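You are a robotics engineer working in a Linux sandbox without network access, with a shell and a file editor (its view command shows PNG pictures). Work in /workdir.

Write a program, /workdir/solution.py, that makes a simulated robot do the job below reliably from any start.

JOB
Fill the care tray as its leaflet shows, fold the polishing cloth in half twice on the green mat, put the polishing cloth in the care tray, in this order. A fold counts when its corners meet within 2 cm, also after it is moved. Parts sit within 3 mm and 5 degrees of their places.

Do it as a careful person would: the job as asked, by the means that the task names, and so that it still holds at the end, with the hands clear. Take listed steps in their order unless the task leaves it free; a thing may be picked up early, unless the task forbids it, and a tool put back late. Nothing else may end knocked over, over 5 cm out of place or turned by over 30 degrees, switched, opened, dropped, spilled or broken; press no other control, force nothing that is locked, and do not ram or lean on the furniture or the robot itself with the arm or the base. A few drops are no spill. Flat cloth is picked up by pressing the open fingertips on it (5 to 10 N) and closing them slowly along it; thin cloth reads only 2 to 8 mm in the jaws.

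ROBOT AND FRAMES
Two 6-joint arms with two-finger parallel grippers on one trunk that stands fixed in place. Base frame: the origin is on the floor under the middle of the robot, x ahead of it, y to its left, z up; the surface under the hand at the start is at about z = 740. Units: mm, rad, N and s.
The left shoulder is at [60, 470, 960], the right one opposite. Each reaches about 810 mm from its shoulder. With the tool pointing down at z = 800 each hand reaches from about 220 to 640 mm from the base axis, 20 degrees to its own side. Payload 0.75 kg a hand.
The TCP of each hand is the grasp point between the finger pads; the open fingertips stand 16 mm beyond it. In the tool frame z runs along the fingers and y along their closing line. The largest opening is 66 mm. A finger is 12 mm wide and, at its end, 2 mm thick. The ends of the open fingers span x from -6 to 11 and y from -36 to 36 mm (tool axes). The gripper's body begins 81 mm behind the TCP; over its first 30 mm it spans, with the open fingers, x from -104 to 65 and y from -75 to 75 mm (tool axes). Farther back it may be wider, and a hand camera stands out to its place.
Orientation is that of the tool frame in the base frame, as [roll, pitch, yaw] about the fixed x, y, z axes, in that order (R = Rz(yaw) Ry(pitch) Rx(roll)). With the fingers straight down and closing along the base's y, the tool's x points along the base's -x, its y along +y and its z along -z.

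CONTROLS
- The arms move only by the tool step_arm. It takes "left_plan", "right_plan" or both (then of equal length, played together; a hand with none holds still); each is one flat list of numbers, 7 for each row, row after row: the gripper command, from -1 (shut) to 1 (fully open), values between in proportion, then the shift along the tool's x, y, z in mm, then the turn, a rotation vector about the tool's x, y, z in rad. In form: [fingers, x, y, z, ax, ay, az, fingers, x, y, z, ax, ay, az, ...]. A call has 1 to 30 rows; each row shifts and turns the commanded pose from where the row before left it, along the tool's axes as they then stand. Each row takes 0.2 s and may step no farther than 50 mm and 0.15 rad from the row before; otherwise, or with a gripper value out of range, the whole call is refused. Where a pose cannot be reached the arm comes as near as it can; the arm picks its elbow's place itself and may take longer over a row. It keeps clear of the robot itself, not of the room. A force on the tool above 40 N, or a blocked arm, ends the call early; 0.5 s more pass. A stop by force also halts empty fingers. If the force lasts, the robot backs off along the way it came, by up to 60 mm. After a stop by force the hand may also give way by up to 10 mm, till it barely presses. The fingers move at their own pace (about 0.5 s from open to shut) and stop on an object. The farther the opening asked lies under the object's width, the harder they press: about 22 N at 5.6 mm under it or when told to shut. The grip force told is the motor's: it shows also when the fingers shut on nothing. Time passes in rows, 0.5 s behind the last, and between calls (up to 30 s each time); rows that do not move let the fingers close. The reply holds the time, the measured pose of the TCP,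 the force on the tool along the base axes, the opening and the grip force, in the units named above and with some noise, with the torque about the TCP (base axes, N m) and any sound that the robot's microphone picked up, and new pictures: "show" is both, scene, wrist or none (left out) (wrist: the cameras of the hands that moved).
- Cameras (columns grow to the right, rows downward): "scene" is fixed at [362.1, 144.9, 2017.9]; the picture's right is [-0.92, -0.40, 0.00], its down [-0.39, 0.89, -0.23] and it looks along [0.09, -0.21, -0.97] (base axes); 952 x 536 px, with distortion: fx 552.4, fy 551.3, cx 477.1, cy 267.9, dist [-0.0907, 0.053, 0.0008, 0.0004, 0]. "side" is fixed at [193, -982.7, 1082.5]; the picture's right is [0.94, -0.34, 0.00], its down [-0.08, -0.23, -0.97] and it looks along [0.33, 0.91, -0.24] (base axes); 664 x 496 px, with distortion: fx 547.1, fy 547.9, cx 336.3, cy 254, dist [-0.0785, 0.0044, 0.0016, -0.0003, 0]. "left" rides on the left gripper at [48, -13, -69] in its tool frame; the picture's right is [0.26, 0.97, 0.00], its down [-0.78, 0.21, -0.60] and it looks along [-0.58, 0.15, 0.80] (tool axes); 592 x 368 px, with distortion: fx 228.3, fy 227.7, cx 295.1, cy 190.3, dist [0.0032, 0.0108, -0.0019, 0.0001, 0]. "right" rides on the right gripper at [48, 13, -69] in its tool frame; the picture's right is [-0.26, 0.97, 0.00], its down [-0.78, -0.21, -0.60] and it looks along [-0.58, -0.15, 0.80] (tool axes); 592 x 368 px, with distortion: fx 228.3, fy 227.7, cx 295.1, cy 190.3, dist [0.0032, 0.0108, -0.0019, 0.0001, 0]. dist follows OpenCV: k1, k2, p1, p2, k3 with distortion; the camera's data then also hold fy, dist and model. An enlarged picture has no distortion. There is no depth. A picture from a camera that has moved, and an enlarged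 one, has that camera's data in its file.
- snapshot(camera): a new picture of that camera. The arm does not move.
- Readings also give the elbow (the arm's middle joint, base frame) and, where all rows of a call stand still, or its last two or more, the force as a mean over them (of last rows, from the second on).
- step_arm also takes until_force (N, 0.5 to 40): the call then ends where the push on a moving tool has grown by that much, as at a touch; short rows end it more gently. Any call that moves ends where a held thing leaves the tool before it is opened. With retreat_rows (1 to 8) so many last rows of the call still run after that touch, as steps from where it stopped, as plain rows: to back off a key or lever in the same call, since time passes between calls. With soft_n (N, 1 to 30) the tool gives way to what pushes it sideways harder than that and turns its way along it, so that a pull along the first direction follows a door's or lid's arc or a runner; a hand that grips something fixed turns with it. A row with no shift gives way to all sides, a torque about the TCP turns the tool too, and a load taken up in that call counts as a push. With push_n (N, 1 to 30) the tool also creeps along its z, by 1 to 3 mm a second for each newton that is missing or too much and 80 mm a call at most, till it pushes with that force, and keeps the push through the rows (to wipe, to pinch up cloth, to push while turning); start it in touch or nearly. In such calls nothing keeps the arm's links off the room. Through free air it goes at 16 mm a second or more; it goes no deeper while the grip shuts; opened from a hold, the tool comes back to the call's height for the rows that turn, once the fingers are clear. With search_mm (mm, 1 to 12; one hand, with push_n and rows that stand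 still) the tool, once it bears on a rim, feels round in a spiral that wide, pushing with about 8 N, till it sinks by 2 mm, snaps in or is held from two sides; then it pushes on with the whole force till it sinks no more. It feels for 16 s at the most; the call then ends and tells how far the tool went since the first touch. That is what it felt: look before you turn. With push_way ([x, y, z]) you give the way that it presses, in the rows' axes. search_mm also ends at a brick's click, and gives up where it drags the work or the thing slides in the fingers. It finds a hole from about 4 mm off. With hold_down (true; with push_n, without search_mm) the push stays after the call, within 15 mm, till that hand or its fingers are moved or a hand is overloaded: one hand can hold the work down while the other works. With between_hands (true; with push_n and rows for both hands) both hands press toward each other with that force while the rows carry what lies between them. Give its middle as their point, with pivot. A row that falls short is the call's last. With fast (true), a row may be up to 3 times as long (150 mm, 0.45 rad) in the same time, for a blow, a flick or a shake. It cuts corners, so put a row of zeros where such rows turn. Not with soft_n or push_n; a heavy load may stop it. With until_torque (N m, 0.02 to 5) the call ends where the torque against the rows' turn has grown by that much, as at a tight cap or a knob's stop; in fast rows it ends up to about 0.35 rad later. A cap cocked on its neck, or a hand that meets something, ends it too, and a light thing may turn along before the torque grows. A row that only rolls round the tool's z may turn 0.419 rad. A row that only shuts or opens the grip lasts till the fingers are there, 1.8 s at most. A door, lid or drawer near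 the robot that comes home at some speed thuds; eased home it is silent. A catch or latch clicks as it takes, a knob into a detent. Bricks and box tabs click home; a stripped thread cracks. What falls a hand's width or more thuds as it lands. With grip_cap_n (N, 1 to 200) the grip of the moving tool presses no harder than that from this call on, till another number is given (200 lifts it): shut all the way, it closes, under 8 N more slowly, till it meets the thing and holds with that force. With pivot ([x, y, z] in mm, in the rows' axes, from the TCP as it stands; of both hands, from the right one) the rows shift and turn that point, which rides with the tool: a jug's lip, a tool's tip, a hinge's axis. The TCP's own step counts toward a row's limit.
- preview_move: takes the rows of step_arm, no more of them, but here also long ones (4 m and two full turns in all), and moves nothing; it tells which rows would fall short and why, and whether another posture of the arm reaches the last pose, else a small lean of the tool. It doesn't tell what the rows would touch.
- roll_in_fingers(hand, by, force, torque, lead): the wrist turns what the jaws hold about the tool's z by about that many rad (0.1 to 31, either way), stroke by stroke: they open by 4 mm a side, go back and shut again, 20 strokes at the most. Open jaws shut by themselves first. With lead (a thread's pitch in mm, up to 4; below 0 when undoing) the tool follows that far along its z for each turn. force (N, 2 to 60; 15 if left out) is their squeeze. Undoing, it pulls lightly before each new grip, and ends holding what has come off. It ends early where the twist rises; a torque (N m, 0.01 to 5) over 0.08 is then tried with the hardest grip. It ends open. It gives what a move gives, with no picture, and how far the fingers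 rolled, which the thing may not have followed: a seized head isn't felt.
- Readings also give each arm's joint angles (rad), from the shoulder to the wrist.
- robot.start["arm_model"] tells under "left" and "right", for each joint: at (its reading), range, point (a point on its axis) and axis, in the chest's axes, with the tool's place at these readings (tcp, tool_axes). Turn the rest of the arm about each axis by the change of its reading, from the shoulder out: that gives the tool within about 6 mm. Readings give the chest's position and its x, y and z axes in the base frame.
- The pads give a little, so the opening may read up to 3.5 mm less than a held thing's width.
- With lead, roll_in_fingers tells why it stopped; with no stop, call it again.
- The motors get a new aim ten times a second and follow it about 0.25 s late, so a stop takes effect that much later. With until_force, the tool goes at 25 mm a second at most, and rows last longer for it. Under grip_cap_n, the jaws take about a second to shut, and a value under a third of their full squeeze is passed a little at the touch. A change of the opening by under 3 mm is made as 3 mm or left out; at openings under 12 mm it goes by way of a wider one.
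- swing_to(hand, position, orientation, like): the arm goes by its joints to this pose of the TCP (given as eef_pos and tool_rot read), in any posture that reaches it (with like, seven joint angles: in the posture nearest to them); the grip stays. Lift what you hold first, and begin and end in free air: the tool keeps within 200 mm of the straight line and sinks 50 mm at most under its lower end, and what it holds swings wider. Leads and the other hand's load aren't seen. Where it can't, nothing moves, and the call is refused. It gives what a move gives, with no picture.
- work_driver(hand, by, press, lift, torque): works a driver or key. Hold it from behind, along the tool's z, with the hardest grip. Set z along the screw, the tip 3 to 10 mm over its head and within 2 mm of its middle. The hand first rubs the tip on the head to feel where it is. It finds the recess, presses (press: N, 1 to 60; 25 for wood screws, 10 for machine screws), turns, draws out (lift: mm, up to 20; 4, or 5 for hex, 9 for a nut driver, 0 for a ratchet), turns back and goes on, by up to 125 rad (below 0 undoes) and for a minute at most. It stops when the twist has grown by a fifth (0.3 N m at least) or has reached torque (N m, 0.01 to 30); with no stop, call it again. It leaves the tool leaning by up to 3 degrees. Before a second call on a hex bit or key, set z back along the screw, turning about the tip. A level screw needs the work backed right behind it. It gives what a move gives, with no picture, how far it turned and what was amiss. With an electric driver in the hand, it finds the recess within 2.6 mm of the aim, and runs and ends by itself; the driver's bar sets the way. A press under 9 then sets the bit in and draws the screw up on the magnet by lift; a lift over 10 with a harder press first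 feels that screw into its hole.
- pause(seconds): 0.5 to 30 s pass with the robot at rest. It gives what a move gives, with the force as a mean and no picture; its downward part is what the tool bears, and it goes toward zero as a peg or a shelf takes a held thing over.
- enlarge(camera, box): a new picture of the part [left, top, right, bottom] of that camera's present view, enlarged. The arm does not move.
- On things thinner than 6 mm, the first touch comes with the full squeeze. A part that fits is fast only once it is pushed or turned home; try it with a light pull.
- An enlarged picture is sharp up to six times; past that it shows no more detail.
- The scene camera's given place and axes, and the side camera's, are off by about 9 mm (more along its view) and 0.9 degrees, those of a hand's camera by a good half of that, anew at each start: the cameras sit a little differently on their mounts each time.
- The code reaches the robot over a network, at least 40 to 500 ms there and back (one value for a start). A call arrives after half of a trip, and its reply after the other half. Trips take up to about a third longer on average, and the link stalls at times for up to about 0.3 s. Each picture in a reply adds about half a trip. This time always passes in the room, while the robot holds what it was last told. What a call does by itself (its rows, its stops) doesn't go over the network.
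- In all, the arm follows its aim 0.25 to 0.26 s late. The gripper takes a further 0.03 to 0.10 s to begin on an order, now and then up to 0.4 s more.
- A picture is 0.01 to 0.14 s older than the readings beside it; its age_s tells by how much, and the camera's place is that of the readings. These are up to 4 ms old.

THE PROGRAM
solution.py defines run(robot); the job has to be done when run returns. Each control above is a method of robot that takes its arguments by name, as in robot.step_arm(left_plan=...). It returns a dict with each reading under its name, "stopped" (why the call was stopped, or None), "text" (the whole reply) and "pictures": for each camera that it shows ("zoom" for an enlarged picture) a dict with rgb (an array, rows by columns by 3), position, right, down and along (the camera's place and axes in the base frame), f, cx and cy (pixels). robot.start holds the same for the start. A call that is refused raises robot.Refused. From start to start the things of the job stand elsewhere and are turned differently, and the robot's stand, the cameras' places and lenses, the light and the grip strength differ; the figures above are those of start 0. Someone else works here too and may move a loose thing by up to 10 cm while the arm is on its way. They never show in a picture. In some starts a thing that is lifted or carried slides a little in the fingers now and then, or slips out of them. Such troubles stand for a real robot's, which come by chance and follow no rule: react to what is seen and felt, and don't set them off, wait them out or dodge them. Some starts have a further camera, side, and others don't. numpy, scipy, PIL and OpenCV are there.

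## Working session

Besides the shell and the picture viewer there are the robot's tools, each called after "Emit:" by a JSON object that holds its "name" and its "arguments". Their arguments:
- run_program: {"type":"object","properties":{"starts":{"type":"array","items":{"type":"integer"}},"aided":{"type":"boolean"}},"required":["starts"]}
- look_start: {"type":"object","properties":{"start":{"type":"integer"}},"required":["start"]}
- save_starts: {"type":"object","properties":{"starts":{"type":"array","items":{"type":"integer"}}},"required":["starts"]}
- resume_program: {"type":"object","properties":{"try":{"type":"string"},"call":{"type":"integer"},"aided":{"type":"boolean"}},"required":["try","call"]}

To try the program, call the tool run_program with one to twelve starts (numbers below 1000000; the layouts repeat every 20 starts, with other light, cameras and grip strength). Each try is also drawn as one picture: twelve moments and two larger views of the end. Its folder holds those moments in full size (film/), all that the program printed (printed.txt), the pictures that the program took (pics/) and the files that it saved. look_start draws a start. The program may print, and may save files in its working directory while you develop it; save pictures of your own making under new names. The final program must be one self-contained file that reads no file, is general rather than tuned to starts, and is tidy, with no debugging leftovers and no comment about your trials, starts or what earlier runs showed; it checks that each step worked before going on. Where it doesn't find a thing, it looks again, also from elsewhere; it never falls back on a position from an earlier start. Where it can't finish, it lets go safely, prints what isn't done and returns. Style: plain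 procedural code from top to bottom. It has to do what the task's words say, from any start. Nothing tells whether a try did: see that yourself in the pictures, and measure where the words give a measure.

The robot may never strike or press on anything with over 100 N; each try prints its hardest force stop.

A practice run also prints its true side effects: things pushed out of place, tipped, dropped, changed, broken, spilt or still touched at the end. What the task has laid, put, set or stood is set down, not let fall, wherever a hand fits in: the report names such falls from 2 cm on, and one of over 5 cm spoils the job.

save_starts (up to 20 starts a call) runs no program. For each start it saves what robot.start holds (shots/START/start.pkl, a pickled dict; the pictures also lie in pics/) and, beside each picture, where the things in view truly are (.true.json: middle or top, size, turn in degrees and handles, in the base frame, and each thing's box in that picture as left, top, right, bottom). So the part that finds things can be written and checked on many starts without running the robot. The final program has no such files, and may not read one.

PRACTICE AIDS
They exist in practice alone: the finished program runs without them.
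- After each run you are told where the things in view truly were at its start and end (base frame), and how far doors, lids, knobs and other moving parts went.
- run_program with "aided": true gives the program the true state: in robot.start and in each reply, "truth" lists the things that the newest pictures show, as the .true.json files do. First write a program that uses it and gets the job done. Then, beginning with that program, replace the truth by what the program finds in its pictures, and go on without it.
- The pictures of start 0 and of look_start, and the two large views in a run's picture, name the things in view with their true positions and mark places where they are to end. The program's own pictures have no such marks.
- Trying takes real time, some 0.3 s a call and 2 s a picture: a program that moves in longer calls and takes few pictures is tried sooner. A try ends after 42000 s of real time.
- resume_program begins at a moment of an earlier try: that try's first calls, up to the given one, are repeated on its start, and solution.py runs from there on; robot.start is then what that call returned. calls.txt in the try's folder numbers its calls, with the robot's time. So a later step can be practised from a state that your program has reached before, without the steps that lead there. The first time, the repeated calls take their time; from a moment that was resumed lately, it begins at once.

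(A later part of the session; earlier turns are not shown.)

```bash
cd /workdir && wc -l s[0-8]_*.py && cat s0_head.py
```

```text
   147 s0_head.py
   219 s1_arm.py
   291 s2_eye.py
   150 s3_survey.py
   202 s4_parts_eye.py
   473 s5_parts.py
   438 s6_cloth.py
    43 s7_run.py
  1963 total
"""Fill the care tray, fold the polishing cloth twice and lay it in the tray.

Lengths are in mm. A pose is a 4 x 4 matrix in the base frame. A hand's pose is that of its
tip frame: the tool's axes, with the origin midway between the two fingertips.
"""
import re
from types import SimpleNamespace

import cv2
import numpy as np
from scipy import ndimage
from scipy.spatial import cKDTree
from scipy.spatial.transform import Rotation

HANDS = ("left", "right")
SIDE = {"left": 1, "right": -1}
UP = np.array([0.0, 0.0, 1.0])
ANY_TURN = np.radians(np.arange(0, 360, 15))

# The robot.
TIP = np.array([3.8, 0.0, 16.0])            # the tip frame's origin, from the TCP
OPEN = 66.0
TRUNK_FRONT = 190.0                         # a wrist has to stay ahead of this
HAND_BODY = [((-30, 30), (-75, 75), (-97, -108)), ((38, 66), (-32, 32), (-76, -100)), ((-110, -30), (-40, 40), (-112, -123))]
MOVING_JOINTS = [0, 1, 3, 4, 5, 6]
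FRICTION = np.radians([0.14, 0.05, 0.42, 0.18, 0.22, 0.18])     # how far a joint trails its aim,
LOAD_FRICTION = np.radians([0.0, 0.48, 0.0, 0.0, 0.0, 0.0])     # how much more for a lever of 300 mm,
DROOP = np.radians([0.0, 0.62, 0.53, 0.4, 0.4, 0.0])            # and its sag for that lever

# The bench. Heights count from the bench top, places in the tray from the tray's middle.
BENCH_Z = 740.0
MAT_HALF, MAT_TOP, CLOTH_TOP = (175.0, 180.0), 2.0, 3.6
TRAY_HALF, TRAY_TOP, TRAY_FLOOR, TRAY_WALL = (165.0, 106.0), 30.0, 4.0, 6.0
INSERT_TOP, INSERT_END, HOLE_DEPTH = 22.0, -48.0, 16.0
BAY_MIDDLE = (56.0, 0.0)
CLEARANCE = 0.7
CLOTH_SIZE = 288.0
PINCH_INSET = 22.0                          # how far inside its side edges the flat cloth is pinched
PINCH_OPENINGS = (38.5, 41.0, 46.0)
LAYER = 0.7                                 # the thickness of a layer of cloth under a fingertip
SCOOP_DEPTH, SCOOP_OPENING = 38.0, 52.0     # how far inside its edge the cloth is pinned for a scoop, and the opening for that
NEAREST_CREASE = 322.0                      # the first crease lies at least that far ahead of the robot
FIRST_FOLD = [(10, 155, 0, 0), (0, 125, 10, 0), (-60, 75, 26, 0), (-110, 30, 32, 0), (-145, 12, 32, 0), (-145, 12, 32, 4), (-150, 130, 0, -10)]

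# The parts, in the leaflet's order. Round ones are stacks of (colour, from height, to height,
# lower radius, upper radius); the sticks are boxes. "hole" is the place shown on the leaflet,
# "width" what goes into that hole, and "grips" the heights at which the fingertips may hold.
PARTS = {
    "polish tin": dict(hole=(-121, 66), width=50, height=36, grips=(31,), stack=[
        ("green", 0, 26, 25, 25), ("grey", 26, 35, 25.5, 25.5), ("white", 35, 35.1, 25.5, 25.5)]),
    "wax brush": dict(hole=(-136, 4), width=24, height=82, grips=(34, 50), stack=[
        ("wood", 0, 30, 10.8, 12), ("wood", 30, 44, 12, 11), ("grey", 44, 56, 11, 11),
        ("black", 56, 76, 10, 13.3), ("black", 76, 82, 13.3, 10.5)]),
    "oil bottle": dict(hole=(-73, 20), width=32, height=88.4, grips=(42, 54), stack=[
        ("amber", 0, 3, 14.5, 16), ("amber", 3, 60, 16, 16), ("amber", 60, 72, 16, 9.5),
        ("white", 72, 87.4, 9.7, 9.7), ("white", 87.4, 88.4, 9.7, 8.7)]),
    "beech pen": dict(hole=(-69, -35), width=16, height=96, grips=(48, 74), stack=[
        ("labelled", 0, 62, 8, 8), ("beech", 62, 94.5, 8.5, 8.5), ("beech", 94.5, 96, 8.5, 7.6)]),
    "white pen": dict(hole=(-69, -80), width=16, height=96, grips=(48, 74), stack=[
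        ("labelled", 0, 62, 8, 8), ("white", 62, 94.5, 8.5, 8.5), ("white", 94.5, 96, 8.5, 7.6)]),
    "beech stick": dict(hole=(-124, -36), box=(8, 12), width=24, height=60, grips=(40, 51), colour="beech"),
    "white stick": dict(hole=(-124, -80), box=(8, 12), width=24, height=60, grips=(40, 51), colour="white"),
}
STAND = dict(box=(20, 60), height=22, colour="wood")

# Colours as (brightness, red over green, blue over green) in logs, against the mat, and their spread.
COLOURS = {
    "white": ((0.38, 0.24, 0.07), (0.2, 0.05, 0.06)), "beech": ((0.16, 0.56, -0.19), (0.26, 0.085, 0.08)),
    "amber": ((-0.25, 0.64, -0.25), (0.2, 0.11, 0.18)), "wood": ((0.1, 0.4, -0.17), (0.26, 0.045, 0.06)),
    "black": ((-0.36, 0.32, 0.05), (0.25, 0.05, 0.06)), "green": ((-0.28, -0.11, -0.05), (0.18, 0.1, 0.07)),
}

# Where the unknowns lie in the vector that the pictures refine.
MAT, TRAY, SCENE = slice(0, 4), slice(4, 7), slice(7, 13)
ARM = {"left": slice(13, 37), "right": slice(37, 61)}
UNKNOWNS = 61
SLACK_SPREAD = np.r_[[0.5] * 3, np.radians([0.12] * 3)]


class Stuck(Exception):
    """The job cannot go on."""


class Setback(Exception):
    """A step did not work: lift the hands, look again and repeat it."""


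# ---------------------------------------------------------------- geometry

def turn(vector):
    return cv2.Rodrigues(np.asarray(vector, float))[0]


def turn_of(matrix):
    return Rotation.from_matrix(matrix).as_rotvec()


def frame(place, axes=None):
    pose = np.eye(4)
    pose[:3, 3] = place
    if axes is not None:
        pose[:3, :3] = axes
    return pose


def carry(pose, points):
    return np.asarray(points, float) @ pose[:3, :3].T + pose[:3, 3]


def shifted(pose, shift):
    return frame(pose[:3, 3] + shift, pose[:3, :3])


def nudged(pose, twist):
    return frame(pose[:3, 3] + twist[:3], turn(twist[3:]) @ pose[:3, :3])


def difference(pose, start):
    return np.r_[pose[:3, 3] - start[:3, 3], turn_of(pose[:3, :3] @ start[:3, :3].T)]


def heading(angle):
    return np.array([np.cos(angle), np.sin(angle), 0.0])


def bearing(vector):
    return np.arctan2(vector[1], vector[0])


def wrap(angle, period=2 * np.pi):
    return (angle + period / 2) % period - period / 2


def unit(vectors):
    return vectors / (np.linalg.norm(vectors, axis=-1, keepdims=True) + 1e-12)


def squared_up(matrix):
    u, _, v = np.linalg.svd(matrix)
    return u @ v


def hand_axes(yaw, lean=0.0, side_lean=0.0):
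    """Fingers down, the camera looking toward yaw; a lean swings the fingertips that way."""
    return turn(UP * yaw) @ turn([side_lean, 0, 0]) @ turn([0, -lean, 0]) @ np.diag([-1.0, 1.0, -1.0])
```

```bash
cd /workdir && cat s5_parts.py
```

```text
# ---------------------------------------------------------------- keeping clear

def solid(corners, step):
    """Points that fill a block whose 8 corners are ordered as a 2 x 2 x 2 array."""
    corners = np.reshape(corners, (2, 2, 2, 3)).astype(float)
    shares = [np.linspace(0, 1, 2 + int(np.linalg.norm(np.diff(corners, axis=k), axis=-1).max() / step)) for k in range(3)]
    return np.einsum("ia,jb,kc,abcd->ijkd", *[np.c_[1 - share, share] for share in shares], corners, optimize=True).reshape(-1, 3)


def hand_points(gap):
    body = [[(x, y, z) for x in xs for y in ys for z in zs] for xs, ys, zs in HAND_BODY]
    return np.vstack([solid(block, 7) for block in finger_blocks(gap)] + [solid(block, 12) for block in body])


def corners_of(name, pose):
    return carry(pose, np.vstack([corners for _, corners in pieces_of(name)]))


def moving_points(w, hand):
    """Points of the hand and of the part that it holds, in the tip frame."""
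    arm, points = w.arms[hand], hand_points(max(w.arms[hand].gap, w.reading[hand + "_finger_gap"]))
    return np.vstack([points, corners_of(arm.holds, arm.held)]) if arm.holds else points


def room_around(w, points, apart_from=None):
    """How near these points come to the bench, the tray or a known thing. Room below counts fourfold."""
    local = carry(np.linalg.inv(tray_pose(w)), points)
    beyond, height = (np.abs(local[:, :2]) - TRAY_HALF).max(1), local[:, 2]
    rim = np.maximum(np.abs(beyond + TRAY_WALL / 2) - TRAY_WALL / 2, height - TRAY_TOP)
    insert = np.maximum(np.maximum(beyond, local[:, 0] - INSERT_END), 4 * (height - INSERT_TOP))
    return min([rim.min(), insert.min(), 4 * height.min()] +
               [distance_to(name, pose, points).min() for name, pose in w.parts.items() if name != apart_from])


def roll_of(w, hand, pose):
    """How far the wrist is turned away from straight ahead."""
    return wrap(bearing(pose[:3, 1]) - np.pi / 2 - bearing(pose[:3, 3] - w.arms[hand].shoulder))


def way_between(w, hand, start, end):
    """Poses from start to end, with the wrist turning the way that its range allows."""
    yaws = [bearing(pose[:3, 3] - w.arms[hand].shoulder) + roll_of(w, hand, pose) for pose in (start, end)]
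    first, last = (turn(-UP * yaw) @ pose[:3, :3] for yaw, pose in zip(yaws, (start, end)))
    return [frame(start[:3, 3] + share * (end[:3, 3] - start[:3, 3]),
                  turn(UP * np.interp(share, (0, 1), yaws)) @ turn(share * turn_of(last @ first.T)) @ first)
            for share in np.linspace(0, 1, 25)]


def travel(w, hand, goal, stride=30.0):
    """Come down on a pose, by a way just high enough that the hand and its load pass over everything."""
    points, way = moving_points(w, hand), way_between(w, hand, true_pose(w, hand), shifted(goal, UP * 20))
    lows = [carry(pose, points)[:, 2].min() - bench_z(w) for pose in way]
    for level in range(22, 220, 10):
        lifted = [shifted(pose, UP * max(0, level - low)) for pose, low in zip(way, lows)]
        if all(room_around(w, carry(pose, points)) > 16 for pose in lifted):
            break
    glide(w, {hand: lifted + [goal]}, stride)


def park(w, hand):
    if np.linalg.norm(difference(park_pose(w, hand), true_pose(w, hand))[:3]) > 60:
        travel(w, hand, park_pose(w, hand), 45)


def rise(w, hand, height):
    """Go straight up till the tip is that far above the bench."""
    pose = true_pose(w, hand)
    if pose[2, 3] < bench_z(w) + height - 5:
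        glide(w, {hand: [shifted(pose, UP * (bench_z(w) + height - pose[2, 3]))]}, 18)


# ---------------------------------------------------------------- choosing how to hold a part
# A hold is the part's pose in the tip frame.

def like_places(name, pose, price=0.0):
    """This pose with the part turned about its height in every way that leaves it as it was."""
    return [(price, pose @ frame(0, turn(UP * angle))) for angle in ANY_TURN[::12 if "box" in PARTS[name] else 1]]


def standing_places(name, spot):
    """Ways to stand a part on this spot. A stick is best turned so that it faces both arms."""
    return [(8 * ("box" in PARTS[name]) * abs(wrap(yaw - np.pi / 4, np.pi / 2)), frame(spot, turn(UP * yaw))) for yaw in ANY_TURN]


def lying_places(w, hand, name, spot):
    """Ways to lay a part on this spot with its top toward that arm, which can then stand it up."""
    toward = bearing(w.arms[hand].shoulder - spot)
    return [(4 * abs(wrap(bearing(pose[:3, 2]) - toward)), pose @ frame(0, turn(UP * roll)))
            for pose in lying(name, spot) for roll in (0, np.pi) if abs(wrap(bearing(pose[:3, 2]) - toward)) < 0.7]


def width_in(name, held):
    shape = PARTS[name]
    if "box" in shape:
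        return 2 * np.abs(held[1, :2]) @ shape["box"]
    return shape["width"]


def gripped(name, held):
    """The hold once the jaws have centred the part and set it square between them."""
    angle = bearing(held[1, :2])
    angle -= wrap(angle, np.pi / 2) if "box" in PARTS[name] else 0
    pivot = carry(held, UP * -(held[:3, 3] @ held[:3, 2]))
    squaring = turn(np.cross(held[:3, :3] @ heading(angle), [0, 1, 0]))
    return frame(pivot * [1, 0, 1], squaring) @ frame(-pivot) @ held


def ways_to_hold(name, upright):
    """Holds with their prices. A lying part is held aslant, so that the hand can stand it up."""
    shape = PARTS[name]
    sides = [(side + off, 25 * abs(off)) for side in (0, np.pi / 2) for off in (0, -0.3, 0.3)] if "box" in shape else [(0, 0)]
    leans = (12, 0, 20, 28, 36, 44, -12, -24) if upright else (56, 48, 64, 76, 90, 104, 120, 132, -48, -56, -70, -90, -110, -130)
    for side, price in sides:
        for rank, height in enumerate(shape["grips"]):
            for lean in leans:
                axes = hand_axes(side, np.radians(lean))
                grip = frame(UP * height + (6 if upright else 2.5) * axes[:, 2], axes)
                yield price + 2 * rank + abs(abs(lean) - leans[0]) / 8 + 2 * (lean < 0), np.linalg.inv(grip)


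def best_place(w, hand, name, held, places, opening):
    """Of these priced poses of a held part, the one that suits the hand best, and its whole price."""
    options, best, points = [], (np.inf, None), hand_points(min(OPEN, width_in(name, held) + opening))
    for price, place in places:
        pose = place @ np.linalg.inv(held)
        if abs(pose[2, 1]) < 0.15 and pose[2, 2] < -0.2:
            spare = min(reach_to_spare(w, hand, near) for near in (pose, shifted(pose, UP * 90), outlook_for(name, place, pose)))
            if spare > 8:
                options.append((price + roll_of(w, hand, pose) ** 2 + max(0, 45 - spare) ** 2 / 200, place, pose))
    for price, place, pose in sorted(options, key=lambda option: option[0]):
        room = room_around(w, carry(pose, points), name) if price < best[0] else 0
        if room > 1.5:
            best = min(best, (price + max(0, 10 - room) ** 2 / 4, place), key=lambda pair: pair[0])
    return best


def choose_hold(w, hand, name, goals):
    """The price of bringing a part to one of these poses, the best hold, and the part's pose as turned for it."""
    best = (np.inf, None, None)
    for price, held in sorted(ways_to_hold(name, w.parts[name][2, 2] > 0.9), key=lambda way: way[0]):
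        if price < best[0]:
            taking, place = best_place(w, hand, name, held, like_places(name, w.parts[name]), 16)
            if price + taking < best[0]:
                putting = best_place(w, hand, name, gripped(name, held), goals, 9)[0]
                best = min(best, (price + taking + putting, held, place), key=lambda plan: plan[0])
    return best


# ---------------------------------------------------------------- finding the parts

def spots_around(w, middle, half, step):
    return [ground_under(w, point) for point in ground_grid(middle, half, step, 0).reshape(-1, 3)]


def look_at_spots(w, camera, spots, margin):
    return look(w, camera, np.vstack([np.add(spots, (x, y, z)) for x in (-margin, margin) for y in (-margin, margin) for z in (0, 90)]))


def guesses_at(w, name, spots, stances):
    in_stand = [w.parts["stand"] @ frame((0, y, 4)) for y in (-40, 40)] if "pen" in name and "stand" in w.parts else []
    in_hole = [hole_pose(w, name)] if name in PARTS and name in w.parts else []
    return in_stand + in_hole + [pose for spot in spots for stance in stances for pose in stance(name, spot)]


def hunt(w, name):
    """Look for a thing all over the bench, standing or fallen: from above, then through the hands' cameras."""
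    stances, best = (standing,) if name == "stand" else (standing, lying), (0.0, None)
    last = w.parts[name][:3, 3] if name in w.parts else carry(mat_pose(w), (0, 300, 0))
    areas = [last] + sorted((carry(mat_pose(w), (x, y, 0)) for x in (-90, 190) for y in (-420, -140, 140, 420)),
                            key=lambda area: np.linalg.norm(area - last))
    for area in areas:
        spots = spots_around(w, area, (100, 100), 100)
        found = search(w, look_at_spots(w, "scene", spots, 70), name, guesses_at(w, name, spots, stances), 60)
        best = max(best, found, key=lambda found: found[0])
        note('   hunt', name, area, round(found[0], 2), None if found[1] is None else found[1][:3, 2:].T.ravel())
        if best[0] > 0.62:
            return best[1]
    for area in areas[:5] if best[1] is None else [best[1][:3, 3]] + areas[:4]:
        hand = "left" if area[1] > 0 else "right"
        way = (area - w.arms[hand].shoulder) * [1, 1, 0]
        outlook = w.arms[hand].shoulder + unit(way) * np.clip(np.linalg.norm(way) - 90, 260, 530)
        travel(w, hand, frame([*outlook[:2], bench_z(w) + 190], hand_axes(bearing(way))), 45)
        view = look(w, hand)
        score, pose = search(w, view, name, guesses_at(w, name, spots_around(w, area, (120, 120), 60), stances), 35)
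        note('   hunt', hand, name, area, round(score, 2), None if pose is None else pose[:3, 2:].T.ravel())
        park(w, hand)
        if score > 0.62:
            return pose
    if best[0] < 0.45:
        raise Stuck(f"the {name} was not found")
    return best[1]


def find_parts(w):
    """Make sure of every part that is not in the tray or in a hand, where it was or else anew."""
    zone = spots_around(w, carry(mat_pose(w), (40, 330, 0)), (220, 165), 110)
    names = [name for name in PARTS if name not in w.seated and name not in [arm.holds for arm in w.arms.values()]]
    if "stand" not in w.parts:
        view, names = look_at_spots(w, "scene", zone, 50), ["stand"] + names
    elif names:
        view = look_at_spots(w, "scene", [w.parts[name][:3, 3] for name in names], 60)
    lost = []
    for name in names:
        if name in w.parts:
            score, pose = search(w, view, name, [w.parts[name]], 5)
        else:
            score, pose = search(w, view, name, guesses_at(w, name, [] if "pen" in name else zone, (standing,)), 10 if "pen" in name else 70)
        note('   seen', name, round(score, 2), '' if name not in w.parts or pose is None else (pose - w.parts[name])[:3, 3])
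        if score > (0.36 if name in w.parts else 0.5):
            w.parts[name] = pose
        else:
            lost.append(name)
    for name in lost:
        w.parts[name] = hunt(w, name)


def relay_spot(w, name):
    """A free, even place that both hands reach well. A pen may topple on the cloth, so it needs the bare mat."""
    grid, radius = carry(mat_pose(w), ground_grid((0, 0), MAT_HALF, 2, MAT_TOP)), PARTS[name]["width"] / 2
    cloth = is_cloth(w, look(w, "scene", grid[::20, ::20].reshape(-1, 3)), grid)
    cloth = ndimage.binary_fill_holes(ndimage.binary_opening(cloth, iterations=2))
    bare, covered = (2 * ndimage.distance_transform_edt(np.pad(mask, 1))[1:-1, 1:-1] for mask in (~cloth, cloth))
    prices = np.max([np.linalg.norm(grid - arm.shoulder, axis=2) for arm in w.arms.values()], axis=0) + np.abs(grid[..., 1]) / 4
    prices += 1.2 * np.maximum(0, w.state[0] - MAT_HALF[0] + 70 - grid[..., 0])
    prices += np.where(cloth, 250 * ("pen" in name) + 8 * np.maximum(0, radius + 18 - covered), 12 * np.maximum(0, radius + 12 - bare))
    best = (np.inf, None)
    for index in np.argsort(prices, axis=None):
        index = np.unravel_index(index, prices.shape)
        if prices[index] > best[0]:
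            break
        price = prices[index] + 3 * max(0, 70 - room_around(w, grid[index][None] + UP * 30, name))
        best = min(best, (price, grid[index] + UP * (CLOTH_TOP - MAT_TOP) * cloth[index]), key=lambda pair: pair[0])
    return best[1]


def see_tray(w):
    """See where the tray is now, with both hands out of the way."""
    for hand in HANDS:
        park(w, hand)
    before = tray_pose(w)
    if not track_tray(w) and not track_tray(w):
        raise Stuck("the care tray was not found")
    note('   tray', difference(tray_pose(w), before)[[0, 1, 5]] * [1, 1, 57])


# ---------------------------------------------------------------- taking and setting down

def look_at_part(w, hand, name, pose, margin=14.0):
    return look(w, hand, np.vstack([corners_of(name, pose) + margin * heading(k * np.pi / 2) for k in range(4)]))


def best_fit(w, view, name, guesses, spread, reach):
    """Fit from one guess after the other, till a fit is good."""
    best = (guesses[0], 0.0)
    for guess in guesses:
        best = max(best, fit_part(w, view, name, guess, spread, reach), key=lambda fit: fit[1])
        if best[1] > 0.72:
            break
    return best


def outlook_for(name, pose, grip):
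    """The pose above a grip from which the hand's camera has the part in view."""
    return shifted(grip, (corners_of(name, pose)[:, 2].max() + 18 - grip[2, 3]) * (UP - grip[:3, 2] * [1, 1, 0]))


def take(w, hand, name, held):
    """Look at a part from close by, come down on it and grip it."""
    arm, pose = w.arms[hand], w.parts[name]
    grip = pose @ np.linalg.inv(held)
    arm.gap = min(OPEN, width_in(name, held) + 16)
    outlook = outlook_for(name, pose, grip)
    while room_around(w, carry(outlook, moving_points(w, hand))) < 10:
        outlook = shifted(outlook, UP * 10)
    travel(w, hand, outlook, 40)
    view, guesses = look_at_part(w, hand, name, pose), [pose] + [shifted(pose, 7 * heading(angle)) for angle in ANY_TURN[::4]]
    pose, edges = best_fit(w, view, name, guesses, np.diag([4, 4, 1.2, 0.02, 0.02, 0.3]), 6)
    if edges < 0.55:
        pose, edges = best_fit(w, view, name, [shifted(guesses[0], UP * 3)] + guesses, np.diag([4, 4, 2.2, 0.04, 0.04, 0.3]), 6)
    note(name, hand, 'moved', difference(pose, w.parts[name])[:3], round(edges, 2), 'lean', np.degrees(np.arccos(-grip[2, 2])).round(), 'yaw', np.degrees(bearing(grip[:3, 1]) - np.pi / 2).round(), 'spare', round(reach_to_spare(w, hand, grip)), 'room', round(room_around(w, carry(grip, moving_points(w, hand)), name), 1))
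    if edges < (0.35 if any(missed == name for missed, _ in w.misses) else 0.5):
        w.misses.append((name, middle_of(name, w.parts[name])))
        raise Setback(f"the {name} is not where it was")
    w.parts[name], grip = pose, pose @ np.linalg.inv(held)
    travel(w, hand, shifted(grip, UP * 14), 20)
    for attempt in range(3):
        glide(w, {hand: [grip]}, 6)
        miss = carry(np.linalg.inv(grip), true_pose(w, hand)[:3, 3])
        note('   miss', miss)
        if np.abs(miss).max() < 3.5 or attempt == 2:
            break
        glide(w, {hand: [shifted(grip, UP * 30), shifted(grip, UP * 14)]}, 8)
    opening, width = arm.gap, width_in(name, gripped(name, held))
    set_gap(w, {hand: np.r_[np.linspace(opening, width - 2, 5), 0, 0]})
    gap = w.reading[hand + "_finger_gap"]
    note('   shut', _state(w, [hand]))
    if not width - 5 < gap < width + 3:
        set_gap(w, {hand: [opening] * 2})
        raise Setback(f"the {hand} hand did not get the {name}")
    arm.holds, arm.load, arm.held = name, gap, gripped(name, np.linalg.inv(true_pose(w, hand)) @ w.parts.pop(name))


def check_hold(w, hand, view=None):
    """See how the part sits in the fingers: it may have slid down or swung about the pads."""
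    arm = w.arms[hand]
    view = view or look_at_part(w, hand, arm.holds, true_pose(w, hand) @ arm.held, 20)
    check_grip(w, hand)
    tip = view.pose @ np.linalg.inv(arm.lens)
    pads, guess = carry(tip, (0, 0, -8)), tip @ arm.held
    spread = np.c_[np.kron(np.eye(2), tip[:3, :3]) * [0.5, 0.5, 0.5, 0.015, 0.06, 0.02], np.r_[3 * UP, 0, 0, 0]]
    spread[:3] += np.cross(spread[3:].T, guess[:3, 3] - pads).T
    guesses = [frame(pads - UP * slide, turn(tip[:3, 1] * swing)) @ frame(-pads) @ guess
               for swing in (0, 0.13, -0.13, 0.26, -0.26) for slide in (0, 7, 14)]
    pose, edges = best_fit(w, view, arm.holds, guesses, spread, 4)
    note('   hold', (np.linalg.inv(tip) @ pose - arm.held)[:3, 3], 'tilt', np.degrees(np.cross(guess[:3, 2], pose[:3, 2]) @ tip[:3, :3]), round(edges, 2))
    if edges > 0.4:
        arm.held = np.linalg.inv(tip) @ pose


def let_go(w, hand, opening):
    arm, gap = w.arms[hand], w.reading[hand + "_finger_gap"]
    w.parts[arm.holds], arm.holds = true_pose(w, hand) @ arm.held, None
    set_gap(w, {hand: np.minimum(OPEN, gap + np.array([-3, 0, 3, opening, opening]))})


def foot_of(w, hand):
    return true_pose(w, hand) @ w.arms[hand].held


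def set_down(w, hand, places):
    """Set the held part down in one of these poses, a little firmly, so that it is not let fall."""
    arm, name = w.arms[hand], w.arms[hand].holds
    place = best_place(w, hand, name, arm.held, places, 9)[1]
    if place is None:
        place = foot_of(w, hand)
        place = shifted(place, places[0][1][:3, 3] - place[:3, 3] + UP * (place[2, 3] - corners_of(name, place)[:, 2].min()))

    def over(height):
        return shifted(place, UP * height) @ np.linalg.inv(arm.held)

    travel(w, hand, over(18))
    check_hold(w, hand)
    glide(w, {hand: [over(18), over(8)]}, 6)
    for depth in (2.5, 4, 6):
        touched = glide(w, {hand: [over(-depth)]}, 2.5, until_force=6)
        note('   down', touched, (foot_of(w, hand) - place)[:3, 3], np.degrees(np.cross(place[:3, 2], foot_of(w, hand)[:3, 2])), _state(w, [hand]))
        if foot_of(w, hand)[2, 3] < place[2, 3] + depth - 2:
            break
    let_go(w, hand, min(26, 9 + room_around(w, carry(true_pose(w, hand), moving_points(w, hand)))))
    w.parts[name] = shifted(place, (w.parts[name] - place)[:3, 3] * [1, 1, 0])
    rise(w, hand, PARTS[name]["height"] + 25)


def look_at_hole(w, name):
    """From one picture, see how the part sits in the right hand and where exactly its hole is."""
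    mouth = carry(hole_pose(w, name), UP * HOLE_DEPTH)
    view = look(w, "right", np.vstack([ring(mouth, 50, 8)[:, 0], true_pose(w, "right")[:3, 3]]))
    check_hold(w, "right", view)
    for other, place in [*w.parts.items(), (name, foot_of(w, "right"))]:
        for _, corners in pieces_of(other):
            hide(view, carry(place, corners), 3)
    w.spread[TRAY, TRAY] += np.diag([2.0, 2.0, 0.008]) ** 2
    before = hole_pose(w, name)[:3, 3] - true_pose(w, 'right')[:3, 3]
    found = calibrate(w, view, ["holes"], 7 * pixels_per_mm(view, mouth))
    note('   holes', found, hole_pose(w, name)[:3, 3] - true_pose(w, 'right')[:3, 3] - before)
    return found


def is_seated(w, name):
    """Look whether the part under the right hand sits down in its hole, and note where it is."""
    place = hole_pose(w, name)
    guesses = [shifted(place, UP * height) for height in (0, 8, HOLE_DEPTH)]
    view = look_at_part(w, "right", name, place)
    pose, edges = best_fit(w, view, name, guesses, np.diag([1.0, 1.0, 3.0, 0.03, 0.03, 0.05]), 4)
    note('   SEAT', name, difference(pose, place)[:3], np.degrees(np.arccos(pose[2, 2])).round(1), round(edges, 2))
    if edges < 0.45 or pose[2, 3] > place[2, 3] + HOLE_DEPTH / 2:
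        w.parts[name] = pose if edges > 0.45 else w.parts[name]
        return False
    w.seated.append(name)
    w.parts[name] = place
    return True


def seat(w, name):
    """Put the part in the right hand into its hole. Returns whether it went in.

    The hand tilts a little on its way down, so that all joints keep running and none sticks."""
    hand, arm = "right", w.arms["right"]
    place = best_place(w, hand, name, arm.held, like_places(name, hole_pose(w, name)), 9)[1]
    if place is None:
        return False
    spin, errors, allowance = np.linalg.inv(hole_pose(w, name)) @ place, [], np.zeros(3)
    tilts = [0.003 * heading(bearing(place[:3, 3] - arm.shoulder) + angle) for angle in ANY_TURN[3::6]]

    def over(height, tilt=np.zeros(3)):
        twist = np.r_[allowance + UP * (HOLE_DEPTH + height), tilt * max(height, -5)]
        return nudged(hole_pose(w, name) @ spin, twist) @ np.linalg.inv(arm.held)

    def miss():
        return (foot_of(w, hand) - hole_pose(w, name))[:3, 3]

    for attempt in range(8):
        camera_side = over(0)[:3, 0]
        for height in (22, 45):
            travel(w, hand, shifted(over(height), -(22 + (33 + height) * camera_side[2]) * camera_side * [1, 1, 0]))
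            if look_at_hole(w, name):
                break
        else:
            raise Setback(f"the hole for the {name} is not where it was")
        joints = joints_for(w, hand, over(0), read_joints(w, hand))
        tilt = max(tilts, key=lambda tilt: np.abs(joints_for(w, hand, over(15, tilt), joints) - joints)[:5].min())
        glide(w, {hand: [over(max(30, height), tilt), over(12, tilt)]}, 8)
        glide(w, {hand: [over(level, tilt) for level in (0, -5, -HOLE_DEPTH - 4)]}, 3, until_force=3.5)
        note('   went', miss(), w.reading['right_force'])
        if 3 < miss()[2] < HOLE_DEPTH - 3 or miss()[2] > HOLE_DEPTH + 3:
            glide(w, {hand: [shifted(true_pose(w, hand), -UP * (miss()[2] + 4))]}, 3, until_force=5)
            note('   more', miss(), w.reading['right_force'])
        if miss()[2] < 4:
            check_hold(w, hand)
        if miss()[2] < 4:
            let_go(w, hand, 9)
            rise(w, hand, PARTS[name]["height"] + 25)
            if not is_seated(w, name):
                raise Setback(f"the {name} does not sit in its hole")
            return True
        errors.append((miss() - allowance) * [1, 1, 0])
        allowance = 0.25 * attempt * heading(2.4 * attempt) - np.sum(errors, axis=0) / (len(errors) + 1.5)
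        glide(w, {hand: [shifted(true_pose(w, hand), UP * (HOLE_DEPTH + 22 - miss()[2]))]}, 7)
    return False


def stand_for_right(w, name, spot):
    """Stand a part on the spot. A fallen one may first have to be laid there the other way round."""
    for laying in (False, True):
        goals = {hand: lying_places(w, hand, name, spot) if laying else standing_places(name, spot) for hand in HANDS}
        plans = {hand: choose_hold(w, hand, name, goals[hand]) for hand in HANDS}
        hand = min(HANDS, key=lambda hand: plans[hand][0])
        if plans[hand][1] is not None:
            _, held, w.parts[name] = plans[hand]
            take(w, hand, name, held)
            set_down(w, hand, goals[hand])
            if laying:
                raise Setback(f"the {name} had to be turned round")
            return
    raise Stuck(f"the {name} is out of reach")


def bring_to_tray(w, name):
    """Take a part with the right hand and seat it. One out of its reach is first stood on the mat for it."""
    see_tray(w)
    find_parts(w)
    spot, goals = relay_spot(w, name), like_places(name, hole_pose(w, name))
    if name in w.parts and w.parts[name][2, 2] > 0.9 and np.linalg.norm((w.parts[name] - hole_pose(w, name))[:2, 3]) < 16:
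        above = carry(hole_pose(w, name), UP * (PARTS[name]["height"] + 35))
        travel(w, "right", frame(above, hand_axes(bearing(above - w.arms["right"].shoulder), 0.2)))
        if is_seated(w, name):
            return
    if w.arms["left"].holds:
        set_down(w, "left", standing_places(name, spot))
    elif not w.arms["right"].holds and (w.parts[name][2, 2] < 0.9 or choose_hold(w, "right", name, goals)[0] > 5):
        stand_for_right(w, name, spot)
    park(w, "left")
    if not w.arms["right"].holds:
        _, held, place = choose_hold(w, "right", name, goals)
        if held is None:
            raise Setback(f"the right hand has no hold on the {name}")
        w.parts[name] = place
        take(w, "right", name, held)
    if not seat(w, name):
        set_down(w, "right", standing_places(name, spot))
        raise Setback(f"the {name} did not go into its hole")
```

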